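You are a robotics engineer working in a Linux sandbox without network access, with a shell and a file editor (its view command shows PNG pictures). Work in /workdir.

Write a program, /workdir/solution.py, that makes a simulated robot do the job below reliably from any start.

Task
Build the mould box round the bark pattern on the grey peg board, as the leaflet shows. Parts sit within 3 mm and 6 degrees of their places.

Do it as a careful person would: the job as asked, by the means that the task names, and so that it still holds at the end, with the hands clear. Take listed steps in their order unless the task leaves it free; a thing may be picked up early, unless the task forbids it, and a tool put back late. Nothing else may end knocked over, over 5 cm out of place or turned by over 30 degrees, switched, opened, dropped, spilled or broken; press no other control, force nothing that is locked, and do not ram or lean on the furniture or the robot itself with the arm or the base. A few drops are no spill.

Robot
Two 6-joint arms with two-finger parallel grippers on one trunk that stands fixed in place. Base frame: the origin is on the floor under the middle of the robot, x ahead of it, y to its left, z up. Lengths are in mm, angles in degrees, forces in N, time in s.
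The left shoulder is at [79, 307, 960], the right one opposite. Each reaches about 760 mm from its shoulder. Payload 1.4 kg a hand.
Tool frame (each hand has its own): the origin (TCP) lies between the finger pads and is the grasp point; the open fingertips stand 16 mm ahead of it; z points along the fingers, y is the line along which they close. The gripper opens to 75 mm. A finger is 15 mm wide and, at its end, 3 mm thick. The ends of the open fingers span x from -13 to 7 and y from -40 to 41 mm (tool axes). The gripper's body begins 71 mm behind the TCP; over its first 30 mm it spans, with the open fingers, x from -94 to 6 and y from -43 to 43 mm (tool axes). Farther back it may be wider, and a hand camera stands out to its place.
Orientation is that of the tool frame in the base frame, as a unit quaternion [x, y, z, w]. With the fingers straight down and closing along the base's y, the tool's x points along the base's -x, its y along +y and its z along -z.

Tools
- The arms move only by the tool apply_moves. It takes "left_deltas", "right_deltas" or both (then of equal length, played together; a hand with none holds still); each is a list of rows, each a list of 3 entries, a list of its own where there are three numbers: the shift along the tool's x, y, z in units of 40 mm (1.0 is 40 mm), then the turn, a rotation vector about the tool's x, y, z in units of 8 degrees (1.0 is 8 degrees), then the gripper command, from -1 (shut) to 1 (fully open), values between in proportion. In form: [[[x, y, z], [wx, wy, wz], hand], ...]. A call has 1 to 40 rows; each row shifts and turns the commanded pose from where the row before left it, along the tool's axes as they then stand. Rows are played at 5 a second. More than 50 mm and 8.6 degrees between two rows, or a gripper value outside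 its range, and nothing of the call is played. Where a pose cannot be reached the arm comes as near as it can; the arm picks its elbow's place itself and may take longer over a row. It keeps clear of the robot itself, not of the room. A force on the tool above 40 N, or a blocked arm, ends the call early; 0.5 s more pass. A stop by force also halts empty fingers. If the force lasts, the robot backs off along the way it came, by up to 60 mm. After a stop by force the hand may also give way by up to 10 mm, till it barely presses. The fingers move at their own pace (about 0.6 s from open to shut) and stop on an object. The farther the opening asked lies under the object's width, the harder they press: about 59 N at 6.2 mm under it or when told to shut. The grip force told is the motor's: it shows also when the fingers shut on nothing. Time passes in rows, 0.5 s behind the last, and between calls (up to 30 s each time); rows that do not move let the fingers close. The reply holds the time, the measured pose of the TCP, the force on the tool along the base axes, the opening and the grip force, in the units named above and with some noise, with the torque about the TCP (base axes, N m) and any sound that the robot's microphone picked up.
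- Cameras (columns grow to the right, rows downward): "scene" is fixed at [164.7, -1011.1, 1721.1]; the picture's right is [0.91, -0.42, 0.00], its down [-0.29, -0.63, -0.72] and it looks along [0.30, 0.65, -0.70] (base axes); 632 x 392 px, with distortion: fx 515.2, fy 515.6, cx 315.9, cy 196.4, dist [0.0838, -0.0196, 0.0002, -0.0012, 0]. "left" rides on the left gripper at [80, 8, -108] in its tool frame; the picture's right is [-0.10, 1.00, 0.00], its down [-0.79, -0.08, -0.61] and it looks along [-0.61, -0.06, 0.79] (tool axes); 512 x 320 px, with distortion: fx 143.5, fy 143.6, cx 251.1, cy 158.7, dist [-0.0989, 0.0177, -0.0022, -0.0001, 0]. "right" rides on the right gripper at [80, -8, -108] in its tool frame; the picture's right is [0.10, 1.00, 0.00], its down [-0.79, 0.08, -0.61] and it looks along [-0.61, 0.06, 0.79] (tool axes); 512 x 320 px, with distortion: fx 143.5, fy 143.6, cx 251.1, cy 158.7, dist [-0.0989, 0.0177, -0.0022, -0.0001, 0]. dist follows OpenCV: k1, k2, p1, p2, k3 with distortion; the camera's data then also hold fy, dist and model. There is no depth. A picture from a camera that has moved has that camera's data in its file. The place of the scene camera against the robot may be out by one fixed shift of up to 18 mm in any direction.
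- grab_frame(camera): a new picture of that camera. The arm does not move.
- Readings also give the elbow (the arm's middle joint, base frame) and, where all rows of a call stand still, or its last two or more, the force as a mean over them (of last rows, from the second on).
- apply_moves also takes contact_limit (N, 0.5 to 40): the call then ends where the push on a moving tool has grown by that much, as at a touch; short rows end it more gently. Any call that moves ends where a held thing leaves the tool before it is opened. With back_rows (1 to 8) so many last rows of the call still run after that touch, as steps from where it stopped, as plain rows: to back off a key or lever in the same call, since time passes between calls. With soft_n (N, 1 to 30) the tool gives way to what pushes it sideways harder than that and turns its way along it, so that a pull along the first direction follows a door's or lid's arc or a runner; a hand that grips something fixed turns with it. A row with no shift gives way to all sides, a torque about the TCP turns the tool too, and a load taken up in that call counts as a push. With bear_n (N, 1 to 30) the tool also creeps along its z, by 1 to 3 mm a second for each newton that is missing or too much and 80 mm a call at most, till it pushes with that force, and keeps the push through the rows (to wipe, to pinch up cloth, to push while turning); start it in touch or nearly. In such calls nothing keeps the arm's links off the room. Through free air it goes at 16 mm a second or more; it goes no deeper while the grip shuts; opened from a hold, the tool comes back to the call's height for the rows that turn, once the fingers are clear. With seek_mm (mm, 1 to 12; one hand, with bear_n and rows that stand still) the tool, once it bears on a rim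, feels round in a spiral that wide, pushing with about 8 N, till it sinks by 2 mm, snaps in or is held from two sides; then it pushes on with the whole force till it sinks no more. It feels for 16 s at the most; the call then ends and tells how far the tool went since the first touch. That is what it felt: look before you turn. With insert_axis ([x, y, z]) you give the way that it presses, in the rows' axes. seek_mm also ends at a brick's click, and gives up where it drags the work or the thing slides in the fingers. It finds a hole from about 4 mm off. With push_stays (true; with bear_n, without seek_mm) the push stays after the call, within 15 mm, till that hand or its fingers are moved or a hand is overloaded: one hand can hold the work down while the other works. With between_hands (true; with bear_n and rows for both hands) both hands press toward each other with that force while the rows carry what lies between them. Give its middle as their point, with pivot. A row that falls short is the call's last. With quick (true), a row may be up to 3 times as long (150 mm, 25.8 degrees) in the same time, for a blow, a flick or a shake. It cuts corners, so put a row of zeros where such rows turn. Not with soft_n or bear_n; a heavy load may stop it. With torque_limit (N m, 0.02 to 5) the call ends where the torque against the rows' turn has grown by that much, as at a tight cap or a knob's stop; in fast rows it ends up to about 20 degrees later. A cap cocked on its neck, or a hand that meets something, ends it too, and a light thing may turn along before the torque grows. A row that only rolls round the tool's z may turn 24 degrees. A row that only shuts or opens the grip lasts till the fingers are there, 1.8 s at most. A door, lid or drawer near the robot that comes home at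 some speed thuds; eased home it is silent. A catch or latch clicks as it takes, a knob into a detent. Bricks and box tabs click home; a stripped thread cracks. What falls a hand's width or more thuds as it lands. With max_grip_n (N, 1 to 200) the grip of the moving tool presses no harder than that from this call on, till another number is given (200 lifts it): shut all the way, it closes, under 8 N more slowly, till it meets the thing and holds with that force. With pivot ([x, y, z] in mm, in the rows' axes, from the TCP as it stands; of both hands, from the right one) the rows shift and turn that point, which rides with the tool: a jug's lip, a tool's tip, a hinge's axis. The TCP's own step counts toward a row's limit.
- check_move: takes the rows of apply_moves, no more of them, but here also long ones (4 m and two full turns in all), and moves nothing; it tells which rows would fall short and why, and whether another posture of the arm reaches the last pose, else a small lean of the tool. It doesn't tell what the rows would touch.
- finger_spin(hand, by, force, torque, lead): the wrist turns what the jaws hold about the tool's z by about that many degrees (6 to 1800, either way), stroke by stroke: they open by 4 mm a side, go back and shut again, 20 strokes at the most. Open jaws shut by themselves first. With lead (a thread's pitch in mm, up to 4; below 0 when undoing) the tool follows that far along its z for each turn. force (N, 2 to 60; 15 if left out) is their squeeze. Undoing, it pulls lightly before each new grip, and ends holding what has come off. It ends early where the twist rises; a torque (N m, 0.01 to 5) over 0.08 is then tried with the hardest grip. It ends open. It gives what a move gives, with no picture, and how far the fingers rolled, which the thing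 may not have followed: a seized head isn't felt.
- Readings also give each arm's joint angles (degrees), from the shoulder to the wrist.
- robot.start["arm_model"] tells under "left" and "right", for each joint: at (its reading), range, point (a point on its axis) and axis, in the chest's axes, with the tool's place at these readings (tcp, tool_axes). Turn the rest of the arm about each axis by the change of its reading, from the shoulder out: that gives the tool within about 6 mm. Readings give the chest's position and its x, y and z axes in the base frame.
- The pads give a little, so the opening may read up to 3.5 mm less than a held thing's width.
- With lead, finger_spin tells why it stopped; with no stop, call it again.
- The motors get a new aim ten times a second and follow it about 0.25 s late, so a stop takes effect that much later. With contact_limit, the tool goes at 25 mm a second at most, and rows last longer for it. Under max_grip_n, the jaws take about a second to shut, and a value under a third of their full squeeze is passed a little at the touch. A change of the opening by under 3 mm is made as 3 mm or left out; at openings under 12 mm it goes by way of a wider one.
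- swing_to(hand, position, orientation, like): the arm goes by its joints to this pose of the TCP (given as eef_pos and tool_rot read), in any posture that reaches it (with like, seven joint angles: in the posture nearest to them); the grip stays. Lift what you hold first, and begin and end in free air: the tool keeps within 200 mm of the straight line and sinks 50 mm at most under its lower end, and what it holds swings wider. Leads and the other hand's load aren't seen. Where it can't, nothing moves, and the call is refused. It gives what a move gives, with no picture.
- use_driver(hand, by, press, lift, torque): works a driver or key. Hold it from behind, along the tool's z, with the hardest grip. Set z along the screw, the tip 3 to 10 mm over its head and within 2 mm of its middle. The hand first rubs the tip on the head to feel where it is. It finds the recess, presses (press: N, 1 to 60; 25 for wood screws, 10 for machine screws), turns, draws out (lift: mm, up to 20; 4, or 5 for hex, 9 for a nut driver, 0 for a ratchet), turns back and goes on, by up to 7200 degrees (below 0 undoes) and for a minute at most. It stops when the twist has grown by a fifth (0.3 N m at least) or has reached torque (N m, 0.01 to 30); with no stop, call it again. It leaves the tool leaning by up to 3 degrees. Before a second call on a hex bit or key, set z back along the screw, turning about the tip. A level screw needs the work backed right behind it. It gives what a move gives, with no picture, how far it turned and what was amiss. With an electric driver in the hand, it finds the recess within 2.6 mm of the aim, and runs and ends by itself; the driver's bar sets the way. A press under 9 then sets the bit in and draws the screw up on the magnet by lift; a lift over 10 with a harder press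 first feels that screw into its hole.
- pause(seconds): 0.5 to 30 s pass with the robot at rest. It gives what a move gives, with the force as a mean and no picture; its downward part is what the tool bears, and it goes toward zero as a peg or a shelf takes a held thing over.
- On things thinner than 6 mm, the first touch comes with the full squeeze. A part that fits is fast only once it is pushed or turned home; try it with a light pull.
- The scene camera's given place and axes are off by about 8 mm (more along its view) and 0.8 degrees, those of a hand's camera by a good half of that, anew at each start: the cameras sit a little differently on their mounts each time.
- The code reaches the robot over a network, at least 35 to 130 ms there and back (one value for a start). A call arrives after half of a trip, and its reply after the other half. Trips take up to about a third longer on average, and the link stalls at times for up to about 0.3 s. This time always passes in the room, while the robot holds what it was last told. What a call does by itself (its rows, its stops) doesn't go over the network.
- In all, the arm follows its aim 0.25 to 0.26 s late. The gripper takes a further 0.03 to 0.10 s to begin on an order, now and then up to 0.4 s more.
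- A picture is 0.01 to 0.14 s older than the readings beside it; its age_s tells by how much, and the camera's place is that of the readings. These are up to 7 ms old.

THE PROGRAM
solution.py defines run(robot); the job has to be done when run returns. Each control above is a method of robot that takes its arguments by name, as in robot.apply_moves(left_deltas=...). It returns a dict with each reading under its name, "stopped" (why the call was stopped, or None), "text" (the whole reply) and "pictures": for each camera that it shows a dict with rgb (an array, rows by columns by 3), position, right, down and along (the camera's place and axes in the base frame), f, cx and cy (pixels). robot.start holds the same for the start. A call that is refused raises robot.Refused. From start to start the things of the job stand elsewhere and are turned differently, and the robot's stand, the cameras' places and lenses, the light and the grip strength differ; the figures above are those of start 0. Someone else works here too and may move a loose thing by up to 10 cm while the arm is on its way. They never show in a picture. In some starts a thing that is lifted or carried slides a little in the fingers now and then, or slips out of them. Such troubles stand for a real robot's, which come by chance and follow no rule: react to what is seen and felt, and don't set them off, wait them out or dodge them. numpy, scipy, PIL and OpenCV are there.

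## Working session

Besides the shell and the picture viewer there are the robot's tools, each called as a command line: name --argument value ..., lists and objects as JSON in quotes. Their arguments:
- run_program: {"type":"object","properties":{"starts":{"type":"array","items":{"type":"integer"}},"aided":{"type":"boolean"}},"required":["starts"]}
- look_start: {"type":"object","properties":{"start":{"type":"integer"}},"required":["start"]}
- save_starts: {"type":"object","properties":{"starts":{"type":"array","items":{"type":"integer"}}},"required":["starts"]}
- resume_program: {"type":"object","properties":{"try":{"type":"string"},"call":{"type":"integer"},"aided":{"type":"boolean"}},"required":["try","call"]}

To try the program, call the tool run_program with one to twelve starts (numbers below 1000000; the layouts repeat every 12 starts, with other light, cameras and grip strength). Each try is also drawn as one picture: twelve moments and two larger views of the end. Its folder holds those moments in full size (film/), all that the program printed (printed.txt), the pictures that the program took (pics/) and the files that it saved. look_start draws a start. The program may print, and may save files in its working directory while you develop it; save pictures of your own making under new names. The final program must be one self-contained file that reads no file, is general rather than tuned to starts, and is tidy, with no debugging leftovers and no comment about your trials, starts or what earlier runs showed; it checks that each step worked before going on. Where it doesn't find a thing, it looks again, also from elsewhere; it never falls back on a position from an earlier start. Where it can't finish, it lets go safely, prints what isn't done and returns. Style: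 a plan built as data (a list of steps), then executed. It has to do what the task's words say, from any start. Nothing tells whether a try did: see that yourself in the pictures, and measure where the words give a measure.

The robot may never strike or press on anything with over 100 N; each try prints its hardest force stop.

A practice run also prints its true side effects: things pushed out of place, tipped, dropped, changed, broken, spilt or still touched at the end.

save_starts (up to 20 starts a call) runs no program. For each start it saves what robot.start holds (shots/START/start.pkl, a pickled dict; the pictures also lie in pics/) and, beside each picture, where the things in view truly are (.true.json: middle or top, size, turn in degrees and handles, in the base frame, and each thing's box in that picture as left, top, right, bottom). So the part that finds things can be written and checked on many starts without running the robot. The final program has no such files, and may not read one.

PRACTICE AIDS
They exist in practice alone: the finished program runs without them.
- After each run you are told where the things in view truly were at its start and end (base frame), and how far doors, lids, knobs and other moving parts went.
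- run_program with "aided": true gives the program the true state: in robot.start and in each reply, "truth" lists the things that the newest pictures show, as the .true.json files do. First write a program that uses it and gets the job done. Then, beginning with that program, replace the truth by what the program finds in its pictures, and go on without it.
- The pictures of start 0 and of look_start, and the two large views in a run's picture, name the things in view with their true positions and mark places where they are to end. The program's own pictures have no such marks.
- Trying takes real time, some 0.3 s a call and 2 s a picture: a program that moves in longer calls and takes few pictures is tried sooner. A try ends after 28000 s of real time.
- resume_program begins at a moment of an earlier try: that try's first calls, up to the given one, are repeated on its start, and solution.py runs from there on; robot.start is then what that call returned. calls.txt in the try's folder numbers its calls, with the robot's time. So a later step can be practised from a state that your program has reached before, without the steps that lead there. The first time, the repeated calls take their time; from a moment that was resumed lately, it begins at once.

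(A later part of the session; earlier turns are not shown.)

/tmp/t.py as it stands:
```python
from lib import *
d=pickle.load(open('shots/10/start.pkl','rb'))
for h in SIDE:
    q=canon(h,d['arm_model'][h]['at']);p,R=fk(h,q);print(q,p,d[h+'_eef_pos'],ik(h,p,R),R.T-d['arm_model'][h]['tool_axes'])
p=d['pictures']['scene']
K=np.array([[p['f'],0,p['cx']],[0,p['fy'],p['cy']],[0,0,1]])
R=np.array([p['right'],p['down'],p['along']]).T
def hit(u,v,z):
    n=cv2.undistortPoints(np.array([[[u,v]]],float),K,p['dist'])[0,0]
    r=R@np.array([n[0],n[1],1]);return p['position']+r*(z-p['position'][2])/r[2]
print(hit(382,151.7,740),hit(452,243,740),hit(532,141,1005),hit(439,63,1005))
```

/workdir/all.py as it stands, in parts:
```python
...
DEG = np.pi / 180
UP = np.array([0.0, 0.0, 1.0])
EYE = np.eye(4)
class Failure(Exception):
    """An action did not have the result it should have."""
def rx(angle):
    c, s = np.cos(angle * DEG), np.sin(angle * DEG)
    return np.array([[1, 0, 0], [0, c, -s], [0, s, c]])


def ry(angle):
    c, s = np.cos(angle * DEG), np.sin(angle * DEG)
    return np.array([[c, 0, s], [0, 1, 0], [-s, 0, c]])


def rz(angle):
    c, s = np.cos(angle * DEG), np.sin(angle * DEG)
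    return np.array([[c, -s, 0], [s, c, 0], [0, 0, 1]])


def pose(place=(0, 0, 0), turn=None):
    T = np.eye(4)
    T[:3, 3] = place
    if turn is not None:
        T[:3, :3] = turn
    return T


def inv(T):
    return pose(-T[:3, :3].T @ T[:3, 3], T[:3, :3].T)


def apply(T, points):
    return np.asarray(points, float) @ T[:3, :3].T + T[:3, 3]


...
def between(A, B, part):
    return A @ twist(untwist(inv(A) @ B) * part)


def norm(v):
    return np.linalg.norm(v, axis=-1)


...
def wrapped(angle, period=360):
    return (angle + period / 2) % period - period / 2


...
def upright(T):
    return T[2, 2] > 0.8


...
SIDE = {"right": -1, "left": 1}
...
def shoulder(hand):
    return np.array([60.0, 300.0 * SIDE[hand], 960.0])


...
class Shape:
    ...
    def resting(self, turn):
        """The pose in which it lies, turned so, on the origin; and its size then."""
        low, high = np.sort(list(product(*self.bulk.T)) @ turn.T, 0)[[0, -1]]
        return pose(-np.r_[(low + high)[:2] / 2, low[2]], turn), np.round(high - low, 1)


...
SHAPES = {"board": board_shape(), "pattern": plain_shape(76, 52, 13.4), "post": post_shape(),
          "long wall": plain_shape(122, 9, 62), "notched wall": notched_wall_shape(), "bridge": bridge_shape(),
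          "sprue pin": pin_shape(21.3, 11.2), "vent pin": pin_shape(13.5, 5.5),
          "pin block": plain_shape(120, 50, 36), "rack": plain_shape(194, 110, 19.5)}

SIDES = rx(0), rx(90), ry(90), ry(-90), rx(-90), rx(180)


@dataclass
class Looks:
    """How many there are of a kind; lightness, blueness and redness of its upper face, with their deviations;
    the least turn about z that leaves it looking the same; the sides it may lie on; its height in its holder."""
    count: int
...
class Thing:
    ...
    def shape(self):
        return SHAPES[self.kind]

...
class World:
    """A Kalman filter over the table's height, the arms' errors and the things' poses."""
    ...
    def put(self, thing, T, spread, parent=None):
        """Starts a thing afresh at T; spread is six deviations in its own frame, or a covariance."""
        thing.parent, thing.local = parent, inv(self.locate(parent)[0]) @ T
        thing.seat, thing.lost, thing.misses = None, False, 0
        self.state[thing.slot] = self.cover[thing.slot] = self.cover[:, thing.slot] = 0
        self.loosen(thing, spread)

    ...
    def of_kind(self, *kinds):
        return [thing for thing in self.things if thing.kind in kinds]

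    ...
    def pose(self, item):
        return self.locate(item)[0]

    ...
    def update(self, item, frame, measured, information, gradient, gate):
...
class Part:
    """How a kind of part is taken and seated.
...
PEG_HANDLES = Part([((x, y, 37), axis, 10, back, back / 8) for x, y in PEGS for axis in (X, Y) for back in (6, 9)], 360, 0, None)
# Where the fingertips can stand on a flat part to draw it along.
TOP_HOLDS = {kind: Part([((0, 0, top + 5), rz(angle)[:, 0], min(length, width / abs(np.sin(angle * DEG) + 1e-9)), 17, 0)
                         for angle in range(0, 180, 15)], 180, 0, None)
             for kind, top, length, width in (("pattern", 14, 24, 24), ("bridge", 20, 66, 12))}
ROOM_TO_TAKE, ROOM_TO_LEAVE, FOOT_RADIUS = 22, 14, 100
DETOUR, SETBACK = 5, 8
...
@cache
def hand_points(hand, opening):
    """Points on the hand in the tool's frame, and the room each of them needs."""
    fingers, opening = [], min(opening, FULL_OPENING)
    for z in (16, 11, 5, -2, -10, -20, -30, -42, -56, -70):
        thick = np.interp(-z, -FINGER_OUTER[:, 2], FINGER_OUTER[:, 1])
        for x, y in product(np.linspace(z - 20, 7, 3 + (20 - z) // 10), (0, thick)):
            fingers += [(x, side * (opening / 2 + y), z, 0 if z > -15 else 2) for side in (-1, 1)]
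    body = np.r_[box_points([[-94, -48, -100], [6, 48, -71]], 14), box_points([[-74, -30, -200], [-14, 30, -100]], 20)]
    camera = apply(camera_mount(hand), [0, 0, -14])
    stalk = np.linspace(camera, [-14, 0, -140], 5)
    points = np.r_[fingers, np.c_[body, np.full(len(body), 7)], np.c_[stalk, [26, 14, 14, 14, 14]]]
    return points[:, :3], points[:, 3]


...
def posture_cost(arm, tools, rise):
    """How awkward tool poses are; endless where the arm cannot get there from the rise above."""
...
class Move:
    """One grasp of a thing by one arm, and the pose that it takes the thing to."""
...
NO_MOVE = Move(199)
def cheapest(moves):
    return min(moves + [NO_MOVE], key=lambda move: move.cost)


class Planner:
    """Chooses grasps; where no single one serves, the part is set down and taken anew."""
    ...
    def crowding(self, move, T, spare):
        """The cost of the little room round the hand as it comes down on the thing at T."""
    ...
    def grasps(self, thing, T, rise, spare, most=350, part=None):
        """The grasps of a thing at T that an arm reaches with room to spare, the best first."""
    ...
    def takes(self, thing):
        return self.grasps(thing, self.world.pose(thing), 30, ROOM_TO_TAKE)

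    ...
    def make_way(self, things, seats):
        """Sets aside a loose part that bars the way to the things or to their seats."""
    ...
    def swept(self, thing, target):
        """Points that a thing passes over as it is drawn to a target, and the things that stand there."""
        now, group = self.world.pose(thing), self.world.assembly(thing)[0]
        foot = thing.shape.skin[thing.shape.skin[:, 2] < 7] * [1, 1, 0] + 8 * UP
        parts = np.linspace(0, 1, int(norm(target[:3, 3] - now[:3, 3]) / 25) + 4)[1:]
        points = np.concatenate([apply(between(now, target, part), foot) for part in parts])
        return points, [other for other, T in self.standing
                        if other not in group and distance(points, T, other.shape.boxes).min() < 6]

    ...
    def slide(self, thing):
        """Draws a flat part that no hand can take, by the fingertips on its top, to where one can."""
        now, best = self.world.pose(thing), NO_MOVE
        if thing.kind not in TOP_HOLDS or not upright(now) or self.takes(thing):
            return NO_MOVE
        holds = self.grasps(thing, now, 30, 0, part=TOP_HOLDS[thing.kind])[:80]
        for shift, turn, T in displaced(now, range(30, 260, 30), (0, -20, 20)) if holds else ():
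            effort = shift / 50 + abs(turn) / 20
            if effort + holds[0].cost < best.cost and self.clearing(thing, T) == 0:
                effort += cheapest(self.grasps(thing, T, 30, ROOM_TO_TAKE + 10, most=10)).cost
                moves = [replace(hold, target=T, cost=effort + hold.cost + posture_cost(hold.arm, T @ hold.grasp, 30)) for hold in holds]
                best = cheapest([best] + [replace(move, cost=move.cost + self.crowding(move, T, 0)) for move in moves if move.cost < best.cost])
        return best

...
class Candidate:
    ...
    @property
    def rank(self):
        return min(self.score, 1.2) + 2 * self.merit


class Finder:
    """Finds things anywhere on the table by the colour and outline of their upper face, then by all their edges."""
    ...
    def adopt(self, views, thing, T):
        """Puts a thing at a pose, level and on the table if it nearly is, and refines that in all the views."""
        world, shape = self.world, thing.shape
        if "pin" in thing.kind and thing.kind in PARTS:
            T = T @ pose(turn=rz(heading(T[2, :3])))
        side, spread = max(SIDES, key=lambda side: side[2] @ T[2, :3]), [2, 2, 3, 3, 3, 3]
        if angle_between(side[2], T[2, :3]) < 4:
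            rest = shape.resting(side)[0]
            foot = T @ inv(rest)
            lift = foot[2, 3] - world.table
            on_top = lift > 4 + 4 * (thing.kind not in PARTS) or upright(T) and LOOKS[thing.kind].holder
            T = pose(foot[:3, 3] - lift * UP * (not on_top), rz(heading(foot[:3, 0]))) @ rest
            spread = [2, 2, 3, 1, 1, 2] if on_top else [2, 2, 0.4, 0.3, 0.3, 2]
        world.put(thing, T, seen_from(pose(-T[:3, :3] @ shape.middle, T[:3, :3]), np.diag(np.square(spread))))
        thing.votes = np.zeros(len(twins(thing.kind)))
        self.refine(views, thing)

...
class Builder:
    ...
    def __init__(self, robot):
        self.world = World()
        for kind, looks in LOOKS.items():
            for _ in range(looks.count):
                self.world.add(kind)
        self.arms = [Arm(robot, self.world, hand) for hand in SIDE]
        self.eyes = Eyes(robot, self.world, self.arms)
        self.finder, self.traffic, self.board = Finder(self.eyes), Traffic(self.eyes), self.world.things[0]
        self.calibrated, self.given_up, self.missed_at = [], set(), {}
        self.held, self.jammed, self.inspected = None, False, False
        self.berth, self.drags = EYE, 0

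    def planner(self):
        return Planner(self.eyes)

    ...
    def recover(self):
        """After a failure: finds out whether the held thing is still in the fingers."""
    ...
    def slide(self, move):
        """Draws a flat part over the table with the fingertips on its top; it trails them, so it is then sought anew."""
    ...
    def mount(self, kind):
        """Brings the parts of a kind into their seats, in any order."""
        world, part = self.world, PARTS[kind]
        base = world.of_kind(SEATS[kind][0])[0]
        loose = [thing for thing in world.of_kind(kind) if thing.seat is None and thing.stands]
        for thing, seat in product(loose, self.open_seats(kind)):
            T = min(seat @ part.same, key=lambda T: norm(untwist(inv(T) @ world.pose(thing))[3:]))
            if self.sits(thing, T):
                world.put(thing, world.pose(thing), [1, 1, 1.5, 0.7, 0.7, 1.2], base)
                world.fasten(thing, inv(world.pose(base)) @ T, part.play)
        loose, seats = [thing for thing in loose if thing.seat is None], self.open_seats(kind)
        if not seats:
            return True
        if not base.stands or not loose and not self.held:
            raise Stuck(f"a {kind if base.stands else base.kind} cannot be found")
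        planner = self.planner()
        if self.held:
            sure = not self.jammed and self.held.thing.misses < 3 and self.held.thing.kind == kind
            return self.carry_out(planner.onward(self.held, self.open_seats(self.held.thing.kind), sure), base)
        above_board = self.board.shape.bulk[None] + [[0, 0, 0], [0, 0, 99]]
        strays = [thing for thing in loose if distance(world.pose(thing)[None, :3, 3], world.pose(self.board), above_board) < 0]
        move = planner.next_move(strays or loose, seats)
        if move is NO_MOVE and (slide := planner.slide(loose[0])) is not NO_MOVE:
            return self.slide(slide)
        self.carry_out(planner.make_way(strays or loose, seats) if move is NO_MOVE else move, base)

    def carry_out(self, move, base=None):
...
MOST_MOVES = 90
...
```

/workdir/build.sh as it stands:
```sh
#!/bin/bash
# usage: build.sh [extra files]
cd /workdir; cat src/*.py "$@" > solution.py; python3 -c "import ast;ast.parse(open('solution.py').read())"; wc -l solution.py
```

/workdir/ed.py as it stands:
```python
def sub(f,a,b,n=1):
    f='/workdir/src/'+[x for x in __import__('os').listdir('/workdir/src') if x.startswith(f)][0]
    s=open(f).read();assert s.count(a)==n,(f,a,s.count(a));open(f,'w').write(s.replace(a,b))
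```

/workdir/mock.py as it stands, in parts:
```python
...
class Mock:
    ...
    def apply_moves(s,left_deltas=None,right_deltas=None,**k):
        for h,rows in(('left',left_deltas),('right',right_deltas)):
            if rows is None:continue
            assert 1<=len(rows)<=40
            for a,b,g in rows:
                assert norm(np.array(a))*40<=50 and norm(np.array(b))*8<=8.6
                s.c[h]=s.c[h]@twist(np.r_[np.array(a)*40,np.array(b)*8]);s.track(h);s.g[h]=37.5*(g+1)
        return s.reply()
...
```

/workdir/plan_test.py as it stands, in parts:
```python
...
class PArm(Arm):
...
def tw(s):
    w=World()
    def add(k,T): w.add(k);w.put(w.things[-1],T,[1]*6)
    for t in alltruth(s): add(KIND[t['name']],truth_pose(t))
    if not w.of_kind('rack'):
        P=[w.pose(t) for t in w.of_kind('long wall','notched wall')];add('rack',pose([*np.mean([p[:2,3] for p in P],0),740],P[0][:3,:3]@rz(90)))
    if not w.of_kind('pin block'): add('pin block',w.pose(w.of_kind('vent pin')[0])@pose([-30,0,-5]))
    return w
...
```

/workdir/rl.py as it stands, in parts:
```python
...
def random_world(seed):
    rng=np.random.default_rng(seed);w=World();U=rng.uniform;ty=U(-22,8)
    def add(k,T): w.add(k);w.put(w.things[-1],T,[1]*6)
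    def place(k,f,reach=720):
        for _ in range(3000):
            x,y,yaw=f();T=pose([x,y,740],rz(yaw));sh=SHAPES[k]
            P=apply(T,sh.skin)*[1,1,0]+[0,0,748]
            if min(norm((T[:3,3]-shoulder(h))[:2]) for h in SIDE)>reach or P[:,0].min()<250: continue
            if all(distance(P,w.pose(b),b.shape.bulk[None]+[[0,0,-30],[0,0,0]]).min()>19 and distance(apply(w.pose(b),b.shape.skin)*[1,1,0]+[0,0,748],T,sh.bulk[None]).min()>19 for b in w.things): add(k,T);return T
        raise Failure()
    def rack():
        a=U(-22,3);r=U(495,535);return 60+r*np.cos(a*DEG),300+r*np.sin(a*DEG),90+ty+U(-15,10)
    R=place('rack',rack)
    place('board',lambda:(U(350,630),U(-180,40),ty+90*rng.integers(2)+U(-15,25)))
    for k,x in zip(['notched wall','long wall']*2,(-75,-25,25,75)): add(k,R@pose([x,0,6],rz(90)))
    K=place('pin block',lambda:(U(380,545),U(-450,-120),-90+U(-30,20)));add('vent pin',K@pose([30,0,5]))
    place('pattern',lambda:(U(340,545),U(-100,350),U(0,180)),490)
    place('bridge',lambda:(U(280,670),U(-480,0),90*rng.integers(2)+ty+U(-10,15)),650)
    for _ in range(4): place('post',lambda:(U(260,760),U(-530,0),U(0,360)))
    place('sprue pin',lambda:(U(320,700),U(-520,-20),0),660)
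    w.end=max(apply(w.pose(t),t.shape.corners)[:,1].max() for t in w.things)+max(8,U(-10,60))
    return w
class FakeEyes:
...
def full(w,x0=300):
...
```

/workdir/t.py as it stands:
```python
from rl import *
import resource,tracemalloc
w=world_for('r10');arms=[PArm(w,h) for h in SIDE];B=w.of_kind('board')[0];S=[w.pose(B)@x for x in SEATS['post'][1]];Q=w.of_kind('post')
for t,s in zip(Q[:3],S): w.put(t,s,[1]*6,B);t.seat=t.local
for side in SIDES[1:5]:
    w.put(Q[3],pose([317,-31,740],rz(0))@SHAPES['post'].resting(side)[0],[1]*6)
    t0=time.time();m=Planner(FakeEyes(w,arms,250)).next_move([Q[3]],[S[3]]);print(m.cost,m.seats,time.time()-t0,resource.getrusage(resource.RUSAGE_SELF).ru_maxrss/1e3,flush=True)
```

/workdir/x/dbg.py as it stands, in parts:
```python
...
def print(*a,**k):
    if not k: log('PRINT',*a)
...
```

```bash
cd /workdir && export OMP_NUM_THREADS=1 OPENBLAS_NUM_THREADS=1 && ./build.sh && python3 t.py && cat > e.py <<'EOF'
from ed import sub
sub('g', '''        onward = self.stage_costs(nexts, stages) + [[move.cost] for move in nexts]
        if not standing:
            turns = [Move(part.costs[g], thing, arm, part.grasps[g], part.widths[g])
                     for arm in self.arms for g in np.unique(part.families)[::2]]
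            there, further = self.stage_costs(turns, stages) + [[move.cost / 2] for move in turns], onward
            for _ in range(2):
                further = np.r_[onward, there + (there + further.min(0) + room).min(1, initial=np.inf)[:, None]]
            nexts, onward = nexts + turns, further
        there = self.stage_costs(takes, stages) + [[move.cost] for move in takes]
        total, moves = there.min(0) + onward.min(0) + room, []
        for k in np.argsort(total)[:1500]:
            if len(moves) > 30 or total[k] == np.inf:
                break
            take, after = takes[there[:, k].argmin()], nexts[onward[:, k].argmin()]
            cost = total[k] + self.crowding(take, places[k], ROOM_TO_LEAVE) + self.crowding(after, places[k], ROOM_TO_TAKE)
            moves += [replace(take, cost=cost, target=places[k])] * bool(cost < np.inf)
        return moves

    def stage_costs(self, moves, stages):
        """How awkward each grasp is at each of the poses, which come in one group for each side."""
        def costs(move, places):
            points, needs = hand_points(move.arm.hand, move.width + ROOM_TO_TAKE)
            tools = places @ move.grasp
            if len(tools) and abs(tools[0, 2, 1]) < 0.15 and (apply(tools[0], points)[:, 2] - needs).min() > self.table + 1:
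                return posture_cost(move.arm, tools, 35)
            return np.full(len(tools), np.inf)

        return np.array([np.concatenate([costs(move, places) for places in stages]) for move in moves], np.float32)
''','''        turns = [Move(part.costs[g] / 2, thing, arm, part.grasps[g], part.widths[g])
                 for arm in self.arms for g in np.unique(part.families)[::2]]
        onward, after = self.easiest(nexts, stages)
        for _ in range(0 if standing else 2):
            further = [replace(turn, cost=turn.cost + (self.stage_costs(turn, stages) + onward + room).min(initial=np.inf))
                       for turn in turns]
            onward, after = self.easiest(nexts + [move for move in further if move.cost < np.inf], stages)
        there, take = self.easiest(takes, stages)
        total, moves = there + onward + room, []
        for k in np.argsort(total)[:1500]:
            if len(moves) > 30 or total[k] == np.inf:
                break
            cost = total[k] + self.crowding(take[k], places[k], ROOM_TO_LEAVE) + self.crowding(after[k], places[k], ROOM_TO_TAKE)
            if cost < np.inf:
                moves.append(replace(take[k], cost=cost, target=places[k]))
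        return moves

    def stage_costs(self, move, stages):
        """What a move costs with its thing at each of the poses, which come in one group for each side."""
        points, needs = hand_points(move.arm.hand, move.width + ROOM_TO_TAKE)

        def costs(places):
            tool = places[0] @ move.grasp if len(places) else EYE
            if tool[2, 2] < -0.4 and abs(tool[2, 1]) < 0.15 and (apply(tool, points)[:, 2] - needs).min() > self.table + 1:
                return posture_cost(move.arm, places @ move.grasp, 35)
            return np.full(len(places), np.inf)

        return move.cost + np.concatenate([costs(places) for places in stages])

    def easiest(self, moves, stages):
        """For each of the poses: the least that one of the moves costs there, and that move."""
        least, chosen = np.inf, 0
        for k, move in enumerate(moves):
            costs = self.stage_costs(move, stages)
            least, chosen = np.minimum(least, costs), np.where(costs < least, k, chosen)
        return least, [moves[k] for k in chosen]
''')
sub('g','''        places, costs = np.concatenate(stages), self.stage_costs(takes, stages) + [[take.cost] for take in takes]
''','''        places, (costs, take) = np.concatenate(stages), self.easiest(takes, stages)
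''')
sub('g','''        total = costs.min(0) + np.concatenate([cost + 3 * k for k, cost in enumerate(room)]) + (150 / away) ** 3
        moves = [replace(takes[costs[:, k].argmin()], target=places[k], cost=total[k]) for k in np.argsort(total)[:60]]
''','''        total = costs + np.concatenate([cost + 3 * k for k, cost in enumerate(room)]) + (150 / away) ** 3
        moves = [replace(take[k], target=places[k], cost=total[k]) for k in np.argsort(total)[:60]]
''')
EOF
python3 e.py && ./build.sh && python3 t.py
```

```text
2310 solution.py
25.12676045308273 False 6.793056964874268 754.892
25.185459342449935 False 6.283046722412109 754.892
17.91044104354716 False 6.038553476333618 755.628
18.724263906842225 False 6.374680519104004 777.732
2318 solution.py
25.12676052468121 False 13.797845363616943 117.908
25.18545920875673 False 13.837048053741455 119.76
17.91044106775099 False 13.71500277519226 119.76
18.724264093869554 False 13.558807849884033 119.76
```

```bash
cd /workdir && export OMP_NUM_THREADS=1 OPENBLAS_NUM_THREADS=1 && cat > e.py <<'EOF'
from ed import sub
sub('j','''MOST_MOVES = 90


def execute(plan, builder):
    """Always works on the first step that is not done, so a step that comes undone is taken up again."""
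    left, failed = plan, False
    for _ in range(MOST_MOVES):
        try:
            if failed:
                builder.recover()
            left, failed = plan, False
            while left[0].action(builder, *left[0].arguments):
                left = left[1:]
                if not left:
                    return left
        except Failure as failure:
            print(f"Trying again: {failure}.")
            failed = True
        except Stuck as reason:
            print(f"Stopping: {reason}.")
            break
    return left
''','''MOST_MOVES, MOST_FAILURES = 90, 9


def execute(plan, builder):
    """Always works on the first step that is not done, so a step that comes undone is taken up again."""
    left, failed, failures = plan, False, Counter()
    for _ in range(MOST_MOVES):
        try:
            if failed:
                builder.recover()
            left, failed = plan, False
            while left[0].action(builder, *left[0].arguments):
                left = left[1:]
                if not left:
                    return left
        except Failure as failure:
            print(f"Setback: {failure}.")
            failed = True
            failures[builder.seated()] += 1
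            if max(failures.values()) > MOST_FAILURES:
                break
        except Stuck as reason:
            print(f"Stopping: {reason}.")
            break
    return left
''')
sub('j','''    def planner(self):
        return Planner(self.eyes)
''','''    def planner(self):
        return Planner(self.eyes)

    def seated(self):
        return sum(thing.seat is not None for thing in self.world.things)
''')
sub('a','from copy import copy\n','from collections import Counter\nfrom copy import copy\n')
sub('e','''            reply = self.robot.apply_moves(**{self.hand + "_deltas": [row for _, row in batch]})
''','''            try:
                reply = self.robot.apply_moves(**{self.hand + "_deltas": [row for _, row in batch]})
            except self.robot.Refused as refusal:
                raise Failure(f"a move of the {self.hand} arm was refused") from refusal
''')
EOF
python3 e.py && ./build.sh && grep -n "ADOPT\|truth\|cands" runs/024_start66/debug.txt | tail -22 | cut -c1-220
cat > t2.py <<'EOF'
from rl import *
w=World()
for k in ('post',): w.add(k)
w.end=400
arms=[PArm(w,h) for h in SIDE];Q=w.things[0]
for r in (640,660,680,700,720,740):
    out=[]
    for yaw in (0,30,60,90,120,150):
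        c=[]
        for side in (SIDES[1],SIDES[0])[:1+(yaw==0)]:
            T=pose([60+r,-300,740],rz(yaw))@SHAPES['post'].resting(side)[0];w.put(Q,T,[1]*6)
            t=Planner(FakeEyes(w,arms,250)).takes(Q);c.append('%d/%.0f'%(len(t),t[0].cost) if t else '-')
        out.append('axis%.0f:'%wrapped(yaw-90,180)+' up:'.join(c))
    print(r,'  '.join(out))
EOF
python3 t2.py
```

```text
2328 solution.py
19:[62 75s] ADOPT rack5 [551.5 196.5 738.5] yaw 82 tilt 0
20:[62 75s] ADOPT pattern6 [538.  351.3 738.6] yaw -7 tilt 0
21:[62 75s] ADOPT pin block7 [ 510.2 -261.1  738.3] yaw 56 tilt 0
22:[62 75s] ADOPT bridge8 [ 564.1 -430.4  738.3] yaw -8 tilt 0
23:[62 75s] ADOPT post9 [ 407.6 -211.3  738.1] yaw -150 tilt 0
24:[62 75s] ADOPT post10 [ 411.4 -129.3  737.6] yaw 157 tilt 0
25:[62 75s] ADOPT post11 [ 673.5 -328.2  737.8] yaw -97 tilt 0
26:[62 75s] ADOPT post12 [ 691.3 -412.1  737.8] yaw -132 tilt 0
27:[62 75s] ADOPT sprue13 [ 589.8 -239.3  737.5] yaw -169 tilt 0
29:[62 75s] ADOPT vent14 [ 493.8 -285.9  741.4] yaw -82 tilt 0
133:[195 268s]    cands pattern [76.  52.  13.4] 0.0 1.36 0.63 [492.1 335.6 739. ] yaw -7 tilt 0 | 0.60 0.25 [276.5 165.7 738.7] yaw 50 tilt 0
134:[195 268s]    cands pattern [76.  52.  13.4] 0 1.36 0.53 [491.6 336.  738.9] yaw -6 tilt 8 | 0.57 0.33 [280.8 389.7 736.5] yaw 89 tilt 6
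135:[195 268s]    cands pattern [76.  52.  13.4] 20 1.10 0.49 [489.7 336.4 743.4] yaw -6 tilt 6 | 0.78 0.62 [553.5 139.2 750.6] yaw -9 tilt 8
136:[195 268s] ADOPT pattern6 [491.8 335.2 739.3] yaw -7 tilt 0
137:[195 268s]       truth {'centre': [491.0, 331.0, 749.0], 'yaw': -7.0, 'tilt': 0} est centre [491.8 335.1 746. ]
202:[414 583s]    cands post [30. 30. 66.] 0.0 0.90 0.36 [ 824.6 -256.9  738.3] yaw 7 tilt 0 | 0.96 0.25 [ 753.2 -253.   738.6] yaw 4 tilt 0
203:[414 583s]    cands post [30. 30. 66.] 0 0.90 0.42 [ 830.5 -256.   743.6] yaw 3 tilt 3 | 0.96 0.27 [ 784.  -265.1  759.5] yaw -74 tilt 17
204:[414 583s]    cands post [30. 30. 66.] 20 0.82 0.38 [ 790.5 -252.9  836.2] yaw 3 tilt 176 | 0.84 0.31 [ 739.7 -256.7  759.8] yaw -89 tilt 7
205:[414 583s]    cands post [66. 30. 30.] 0 0.96 0.56 [ 810.3 -170.5  763.5] yaw -164 tilt 93 | 1.08 0.48 [ 760.2 -402.2  752.7] yaw 24 tilt 88
206:[414 583s]    cands post [66. 30. 30.] 20 1.19 0.41 [ 833.7 -257.3  772.8] yaw 13 tilt 84 | 0.86 0.42 [ 755.  -183.7  762.4] yaw 14 tilt 92
207:[414 583s] ADOPT post12 [ 812.3 -171.1  762.3] yaw -167 tilt 92
208:[414 583s]       truth {'centre': [670.0, -329.0, 773.0], 'yaw': -98.0, 'tilt': 0} est centre [ 819.5 -203.3  761. ]
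640 axis-90:- up:71/2  axis-60:-  axis-30:9/3  axis0:13/3  axis30:9/3  axis60:-
660 axis-90:- up:47/3  axis-60:-  axis-30:3/5  axis0:8/3  axis30:3/5  axis60:-
680 axis-90:- up:23/4  axis-60:-  axis-30:-  axis0:3/5  axis30:-  axis60:-
700 axis-90:- up:13/5  axis-60:-  axis-30:-  axis0:1/6  axis30:-  axis60:-
720 axis-90:- up:5/6  axis-60:-  axis-30:-  axis0:-  axis30:-  axis60:-
740 axis-90:- up:-  axis-60:-  axis-30:-  axis0:-  axis30:-  axis60:-
```

```bash
cd /workdir && export OMP_NUM_THREADS=1 OPENBLAS_NUM_THREADS=1 && cat > e.py <<'EOF'
from ed import sub
sub('g','''# Where the fingertips can stand on a flat part to draw it along.
TOP_HOLDS = {kind: Part([((0, 0, top + 5), rz(angle)[:, 0], min(length, width / abs(np.sin(angle * DEG) + 1e-9)), 17, 0)
                         for angle in range(0, 180, 15)], 180, 0, None)
             for kind, top, length, width in (("pattern", 14, 24, 24), ("bridge", 20, 66, 12))}
''','')
sub('g','''@cache
def hand_points(''','''def top_holds(rest, size):
    """Where the fingertips can stand on a part that rests so, to draw it along."""
    spans = np.where(size[:2] < size[:2].max(), 0.45, 0.32) * size[:2]
    holds = Part([((0, 0, size[2] + 5.5), way, 1 / (abs(way[:2]) / spans).max(), 17, 0)
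                  for way in (rz(angle)[:, 0] for angle in range(0, 180, 15))], 180, 0, None)
    holds.grasps = inv(rest) @ holds.grasps
    return holds


@cache
def hand_points(''')
sub('g','''        foot = thing.shape.skin[thing.shape.skin[:, 2] < 7] * [1, 1, 0] + 8 * UP
        parts = np.linspace(0, 1, int(norm(target[:3, 3] - now[:3, 3]) / 25) + 4)[1:]
        points = np.concatenate([apply(between(now, target, part), foot) for part in parts])
''','''        heights = apply(now, thing.shape.skin)[:, 2]
        foot = thing.shape.skin[heights < heights.min() + 4]
        parts = np.linspace(0, 1, int(norm(target[:3, 3] - now[:3, 3]) / 25) + 4)[1:]
        points = np.concatenate([apply(between(now, target, part), foot) for part in parts])
        points[:, 2] = self.table + 8
''')
sub('g','''        if thing.kind not in TOP_HOLDS or not upright(now) or self.takes(thing):
            return NO_MOVE
        holds = self.grasps(thing, now, 30, 0, part=TOP_HOLDS[thing.kind])[:80]
''','''        rest, size = thing.shape.resting(side_up(now))
        if size[2] > 1.3 * size[:2].min() or (now @ inv(rest))[2, 3] > self.table + 6 or self.takes(thing):
            return NO_MOVE
        holds = self.grasps(thing, now, 30, 0, part=top_holds(rest, size))[:80]
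''')
sub('b','''SIDES = rx(0), rx(90), ry(90), ry(-90), rx(-90), rx(180)
''','''SIDES = rx(0), rx(90), ry(90), ry(-90), rx(-90), rx(180)


def side_up(T):
    """The one of the SIDES that a pose comes nearest to."""
    return max(SIDES, key=lambda side: side[2] @ T[2, :3])
''')
sub('h','side, spread = max(SIDES, key=lambda side: side[2] @ T[2, :3]), [2, 2, 3, 3, 3, 3]','side, spread = side_up(T), [2, 2, 3, 3, 3, 3]')
sub('h','''    def rank(self):
        return min(self.score, 1.2) + 2 * self.merit
''','''    def rank(self):
        """Less beyond the arms' reach, where the leaflet stands with its pictures of the parts."""
        away = min(norm((self.pose[:3, 3] - shoulder(hand))[:2]) for hand in SIDE)
        return min(self.score, 1.2) + 2 * self.merit - max(0, away - 710) / 200
''')
sub('j','''        if move is NO_MOVE and (slide := planner.slide(loose[0])) is not NO_MOVE:
            return self.slide(slide)
        self.carry_out(planner.make_way(strays or loose, seats) if move is NO_MOVE else move, base)
''','''        if move is NO_MOVE and (slide := cheapest([planner.slide(thing) for thing in loose])) is not NO_MOVE:
            return self.slide(slide)
        if move is NO_MOVE:
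            move = planner.make_way(strays or loose, seats)
        if move is NO_MOVE and not self.doubted.issuperset(loose):
            self.doubted.update(loose)
            for thing in loose:
                thing.lost = True
            raise Failure(f"no hand can take the {kind} as it seems to lie")
        self.carry_out(move, base)
''')
sub('j','''        self.calibrated, self.given_up, self.missed_at = [], set(), {}
''','''        self.calibrated, self.doubted, self.given_up, self.missed_at = [], set(), set(), {}
''')
EOF
python3 e.py && ./build.sh && cat > t2.py <<'EOF'
from rl import *
for s in range(12):
    w=tw(s);r=lambda t:min(norm((w.pose(t)[:3,3]-shoulder(h))[:2]) for h in SIDE)
    print(s,'posts',sorted(int(r(t)) for t in w.of_kind('post')),[(k,int(r(w.of_kind(k)[0]))) for k in('board','bridge','sprue pin','vent pin','pattern','rack')])
w=World()
for k in ('post',): w.add(k)
w.end=400
arms=[PArm(w,h) for h in SIDE];Q=w.things[0]
for r in (560,600,640,680,700,720,740):
    out=[]
    for yaw in (0,30,60,90):
        T=pose([60+r,-300,740],rz(yaw))@SHAPES['post'].resting(SIDES[1])[0];w.put(Q,T,[1]*6)
        p=Planner(FakeEyes(w,arms,250));t=p.takes(Q);t0=time.time();m=p.slide(Q)
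        out.append('axis%.0f:'%wrapped(yaw-90,180)+('take%d'%len(t) if t else '-' if m is NO_MOVE else 'slide %.0f/%.1f w%.0f %.0fs'%(norm((m.target-T)[:3,3]),m.cost,m.width,time.time()-t0)))
    print(r,'  '.join(out))
EOF
python3 t2.py
```

```text
2350 solution.py
0 posts [415, 619, 626, 714] [('board', 443), ('bridge', 349), ('sprue pin', 641), ('vent pin', 452), ('pattern', 429), ('rack', 521)]
1 posts [441, 568, 570, 610] [('board', 351), ('bridge', 300), ('sprue pin', 391), ('vent pin', 341), ('pattern', 365), ('rack', 520)]
2 posts [373, 387, 537, 652] [('board', 531), ('bridge', 296), ('sprue pin', 638), ('vent pin', 492), ('pattern', 354), ('rack', 536)]
3 posts [323, 531, 581, 587] [('board', 475), ('bridge', 559), ('sprue pin', 673), ('vent pin', 373), ('pattern', 368), ('rack', 502)]
4 posts [462, 501, 581, 693] [('board', 625), ('bridge', 641), ('sprue pin', 508), ('vent pin', 385), ('pattern', 328), ('rack', 495)]
5 posts [327, 560, 581, 657] [('board', 497), ('bridge', 452), ('sprue pin', 640), ('vent pin', 334), ('pattern', 331), ('rack', 499)]
6 posts [357, 389, 610, 636] [('board', 573), ('bridge', 517), ('sprue pin', 530), ('vent pin', 430), ('pattern', 480), ('rack', 502)]
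7 posts [407, 497, 543, 617] [('board', 521), ('bridge', 474), ('sprue pin', 607), ('vent pin', 355), ('pattern', 371), ('rack', 510)]
8 posts [480, 493, 499, 557] [('board', 326), ('bridge', 266), ('sprue pin', 490), ('vent pin', 380), ('pattern', 473), ('rack', 495)]
9 posts [254, 362, 439, 536] [('board', 460), ('bridge', 232), ('sprue pin', 300), ('vent pin', 378), ('pattern', 362), ('rack', 518)]
10 posts [227, 394, 489, 506] [('board', 370), ('bridge', 310), ('sprue pin', 504), ('vent pin', 466), ('pattern', 427), ('rack', 509)]
11 posts [494, 558, 586, 662] [('board', 434), ('bridge', 303), ('sprue pin', 267), ('vent pin', 437), ('pattern', 331), ('rack', 491)]
560 axis-90:slide 60/4.3 w21 8s  axis-60:take41  axis-30:take32  axis0:take32
600 axis-90:slide 90/6.0 w21 9s  axis-60:take5  axis-30:take20  axis0:take23
640 axis-90:slide 150/8.3 w21 9s  axis-60:slide 120/7.8 w24 9s  axis-30:take9  axis0:take13
680 axis-90:slide 180/11.5 w21 7s  axis-60:slide 150/11.0 w24 8s  axis-30:slide 90/10.4 w16 8s  axis0:take3
700 axis-90:slide 210/13.7 w21 7s  axis-60:slide 180/13.1 w24 8s  axis-30:slide 90/12.4 w16 8s  axis0:take1
720 axis-90:-  axis-60:-  axis-30:-  axis0:-
740 axis-90:-  axis-60:-  axis-30:-  axis0:-
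```

```bash
cd /workdir && ./build.sh x/dbg.py && sed -n 192,201p runs/024_start66/debug.txt | cut -c1-200; sed -n 400,415p runs/024_start66/calls.txt | cut -c1-120; grep -n "PICK\|PRINT\|ADOPT\|truth\|SEATED\|!!" runs/024_start70/debug.txt | tail -22 | cut -c1-200
```

```text
2454 solution.py
[383 545s]   pic 88 r post12:0.60   
[386 548s]   pic 89 r post12:0.60   
[394 557s]   settled [-0.9  0.6  1. ] rot [ 0.3  0.1 -0.3] 
[395 559s]   hold 29.8 [ 0.5  0.6  1.3 -0.2 -0.1  0.3]
[398 561s]   pic 90 r post12:0.65  inhand [ 0.5  0.1  1.6 -0.1  0.1  0.3] err [ 2.4 -1.2  1.4] tilt 2/1
[399 564s]    !! stopped in row 5 (right hand): the held thing left the tool; the commanded pose is now the measured one []
[399 564s] PRINT Trying again: the right arm stopped in row 5 (right hand): the held thing left the tool; the commanded pose is now the measured one.
[406 572s]   pic 91 r   
[410 577s]   pic 92 r   
[414 583s]   pic 93 r   
400 565.4 s swing_to
401 566.6 s apply_moves
402 568.2 s apply_moves
403 570.4 s apply_moves
404 571.2 s swing_to
405 572.3 s pause
406 572.4 s grab_frame
407 575.6 s apply_moves
408 576.4 s swing_to
409 577.5 s pause
410 577.6 s grab_frame
411 581.3 s apply_moves
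412 582.1 s swing_to
413 583.2 s pause
414 583.3 s grab_frame
415 614.3 s apply_moves
34:[71 118s] PRINT Trying again: the pattern is not where it was.
39:[86 141s] ADOPT pattern6 [381.4 109.8 739.6] yaw 36 tilt 0
40:[86 141s]       truth {'centre': [379.0, 109.0, 749.0], 'yaw': 36.0, 'tilt': 0} est centre [381.4 109.8 746.3]
41:[86 141s] PICK pattern6 right [381.4 109.8 739.6] yaw 36 tilt 0 pitch 15>15 tcp [-4.1  0.  21.5] cost 2.1 -> [ 407.6 -167.9  761.3] yaw 98 tilt 0 seat
53:[128 199s]   SEATED pattern6 [0.1 0.1 1.1 0.1 0.  0.3]
54:[128 199s] PICK post9 left [ 263.1 -196.8  738.9] yaw 47 tilt 0 pitch 35>35 tcp [ 0.  0. 36.] cost 3.5 -> [447.8 -91.8 760. ] yaw -172 tilt 0 seat
67:[171 286s]   SEATED post9 [-0.2 -0.1  0.7  0.2  0.3 -0.1]
68:[171 286s] PICK post11 right [ 551.  -314.1  738.6] yaw 143 tilt 0 pitch 15>15 tcp [ 0.  0. 36.] cost 1.6 -> [ 348.9 -105.5  760.2] yaw -82 tilt 0 seat
81:[215 364s]   SEATED post11 [-0.3 -0.2 -0.1  0.1 -0.9 -0.2]
82:[215 364s] PICK post12 right [ 557.  -187.6  738.1] yaw 57 tilt 0 pitch 20>20 tcp [ 0.  0. 36.] cost 1.6 -> [ 467.5 -230.   759.8] yaw 98 tilt 0 seat
88:[237 401s]    !! stopped in row 5 (right hand): the held thing left the tool; the commanded pose is now the measured one []
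89:[237 401s] PRINT Trying again: the right arm stopped in row 5 (right hand): the held thing left the tool; the commanded pose is now the measured one.
98:[252 418s] ADOPT post12 [ 576.9 -235.3  752.8] yaw -54 tilt 90
99:[252 418s]       truth {'centre': [549.0, -253.0, 755.0], 'yaw': -54.0, 'tilt': 90} est centre [ 550.2 -254.6  752.7]
100:[252 418s] PICK post10 right [ 406.9 -494.8  738.1] yaw 55 tilt 1 pitch 15>15 tcp [ 0.  0. 36.] cost 1.6 -> [ 368.6 -244.4  759.4] yaw 8 tilt 0 seat
117:[309 515s]   SEATED post10 [-0.3 -0.2  1.1 -0.4  0.6 -1.3]
118:[309 515s] PICK post12 right [ 577.8 -235.3  753.4] yaw -54 tilt 90 pitch 15>15 tcp [ 0.   5.8 34.6] cost 18.2 -> [368.6   3.5 753.3] yaw -120 tilt 90 stage
129:[346 574s] PICK post12 right [369.1   4.3 752.9] yaw -120 tilt 90 pitch -35>55 tcp [ 0.   4.9 36.4] cost 10.2 -> [ 467.4 -230.1  760. ] yaw 98 tilt 0 seat
136:[364 611s]    !! stopped in row 5 (right hand): the held thing left the tool; the commanded pose is now the measured one []
137:[364 611s] PRINT Trying again: the right arm stopped in row 5 (right hand): the held thing left the tool; the commanded pose is now the measured one.
147:[381 638s] ADOPT post12 [348.  -16.5 753.5] yaw -180 tilt 90
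148:[381 638s]       truth {'centre': [317.0, -31.0, 755.0], 'yaw': -99.0, 'tilt': 90} est centre [318.  -30.3 753.4]
```

```bash
cd /workdir && (nohup sh -c 'while true; do echo $(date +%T) $(free -m | awk "NR==2{print \$3}") $(ps -eo rss,comm | grep -c python); sleep 30; done' > /tmp/mem.log 2>&1 &)
```

```text
(no output)
```

resume_program --try "024_start66" --call 414 --aided true

```text
start 66: the program ran to its end; ended at 2191 s after 1127 calls; force stops 0; side effects: none; picture: runs/025_start66/film.png
truly, at the start (base frame, mm): peg board middle [576.0, -49.0, 762.0], turned -77.0 degrees; corner post middle [406.0, -212.0, 773.0], turned -150.0 degrees; corner post middle [670.0, -329.0, 773.0], turned -98.0 degrees; corner post middle [410.0, -130.0, 773.0], turned 157.0 degrees; corner post middle [686.0, -413.0, 773.0], turned -132.0 degrees; long mould wall middle [562.0, 268.0, 777.0], turned -9.0 degrees; notched mould wall middle [555.0, 218.0, 777.0], turned -9.0 degrees; long mould wall middle [547.0, 169.0, 777.0], turned -9.0 degrees; notched mould wall middle [540.0, 119.0, 777.0], turned -9.0 degrees; bark pattern middle [538.0, 347.0, 749.0], turned -8.0 degrees; wooden bridge middle [561.0, -431.0, 750.0], turned -8.0 degrees; sprue pin middle [587.0, -240.0, 774.0], turned 104.0 degrees; vent pin middle [490.0, -286.0, 779.0], turned -125.0 degrees; air filter middle [465.0, 465.0, 896.0], turned -90.0 degrees; silicone beaker middle [466.0, 540.0, 918.0], turned -90.0 degrees; blue pump valve middle [555.0, 480.0, 905.0], turned -90.0 degrees
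truly, at the end (base frame, mm): peg board middle [522.0, -89.0, 762.0], turned 32.0 degrees; corner post middle [436.0, -83.0, 795.0], turned -55.0 degrees; corner post middle [794.0, -399.0, 755.0], turned -59.0 degrees; corner post middle [554.0, -9.0, 795.0], turned -149.0 degrees; corner post middle [607.0, -94.0, 795.0], turned 123.0 degrees; long mould wall middle [549.0, -131.0, 793.0], turned 32.0 degrees; notched mould wall middle [580.0, -51.0, 793.0], turned -58.0 degrees; long mould wall middle [495.0, -46.0, 793.0], turned 32.0 degrees; notched mould wall middle [466.0, -124.0, 793.0], turned -53.0 degrees; bark pattern middle [521.0, -89.0, 771.0], turned 33.0 degrees; wooden bridge middle [523.0, -87.0, 820.0], turned 32.0 degrees; sprue pin middle [601.0, -258.0, 749.0], turned 32.0 degrees; vent pin middle [490.0, -286.0, 779.0], turned -125.0 degrees; air filter middle [465.0, 465.0, 896.0], turned -90.0 degrees; silicone beaker middle [466.0, 540.0, 918.0], turned -90.0 degrees; blue pump valve middle [555.0, 480.0, 905.0], turned -90.0 degrees
Setback: no hand can take the pattern as it seems to lie.
Setback: the board is not where it was.
Setback: the right arm stopped in row 7 (right hand): the held thing left the tool; the commanded pose is now the measured one.
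Setback: the post does not lie as it seemed to.
Setback: the right arm stopped in row 5 (right hand): the held thing left the tool; the commanded pose is now the measured one.
Setback: the bridge has slid in the fingers.
Setback: the bridge has slid in the fingers.
Setback: the bridge has slid in the fingers.
Setback: the bridge has slid in the fingers.
Setback: no hand can take the sprue pin as it seems to lie.
Stopping: no hand has a way to go on.
Not done: put the sprue pin in the red hole; put the vent pin in the yellow hole; check the box from three sides.
```

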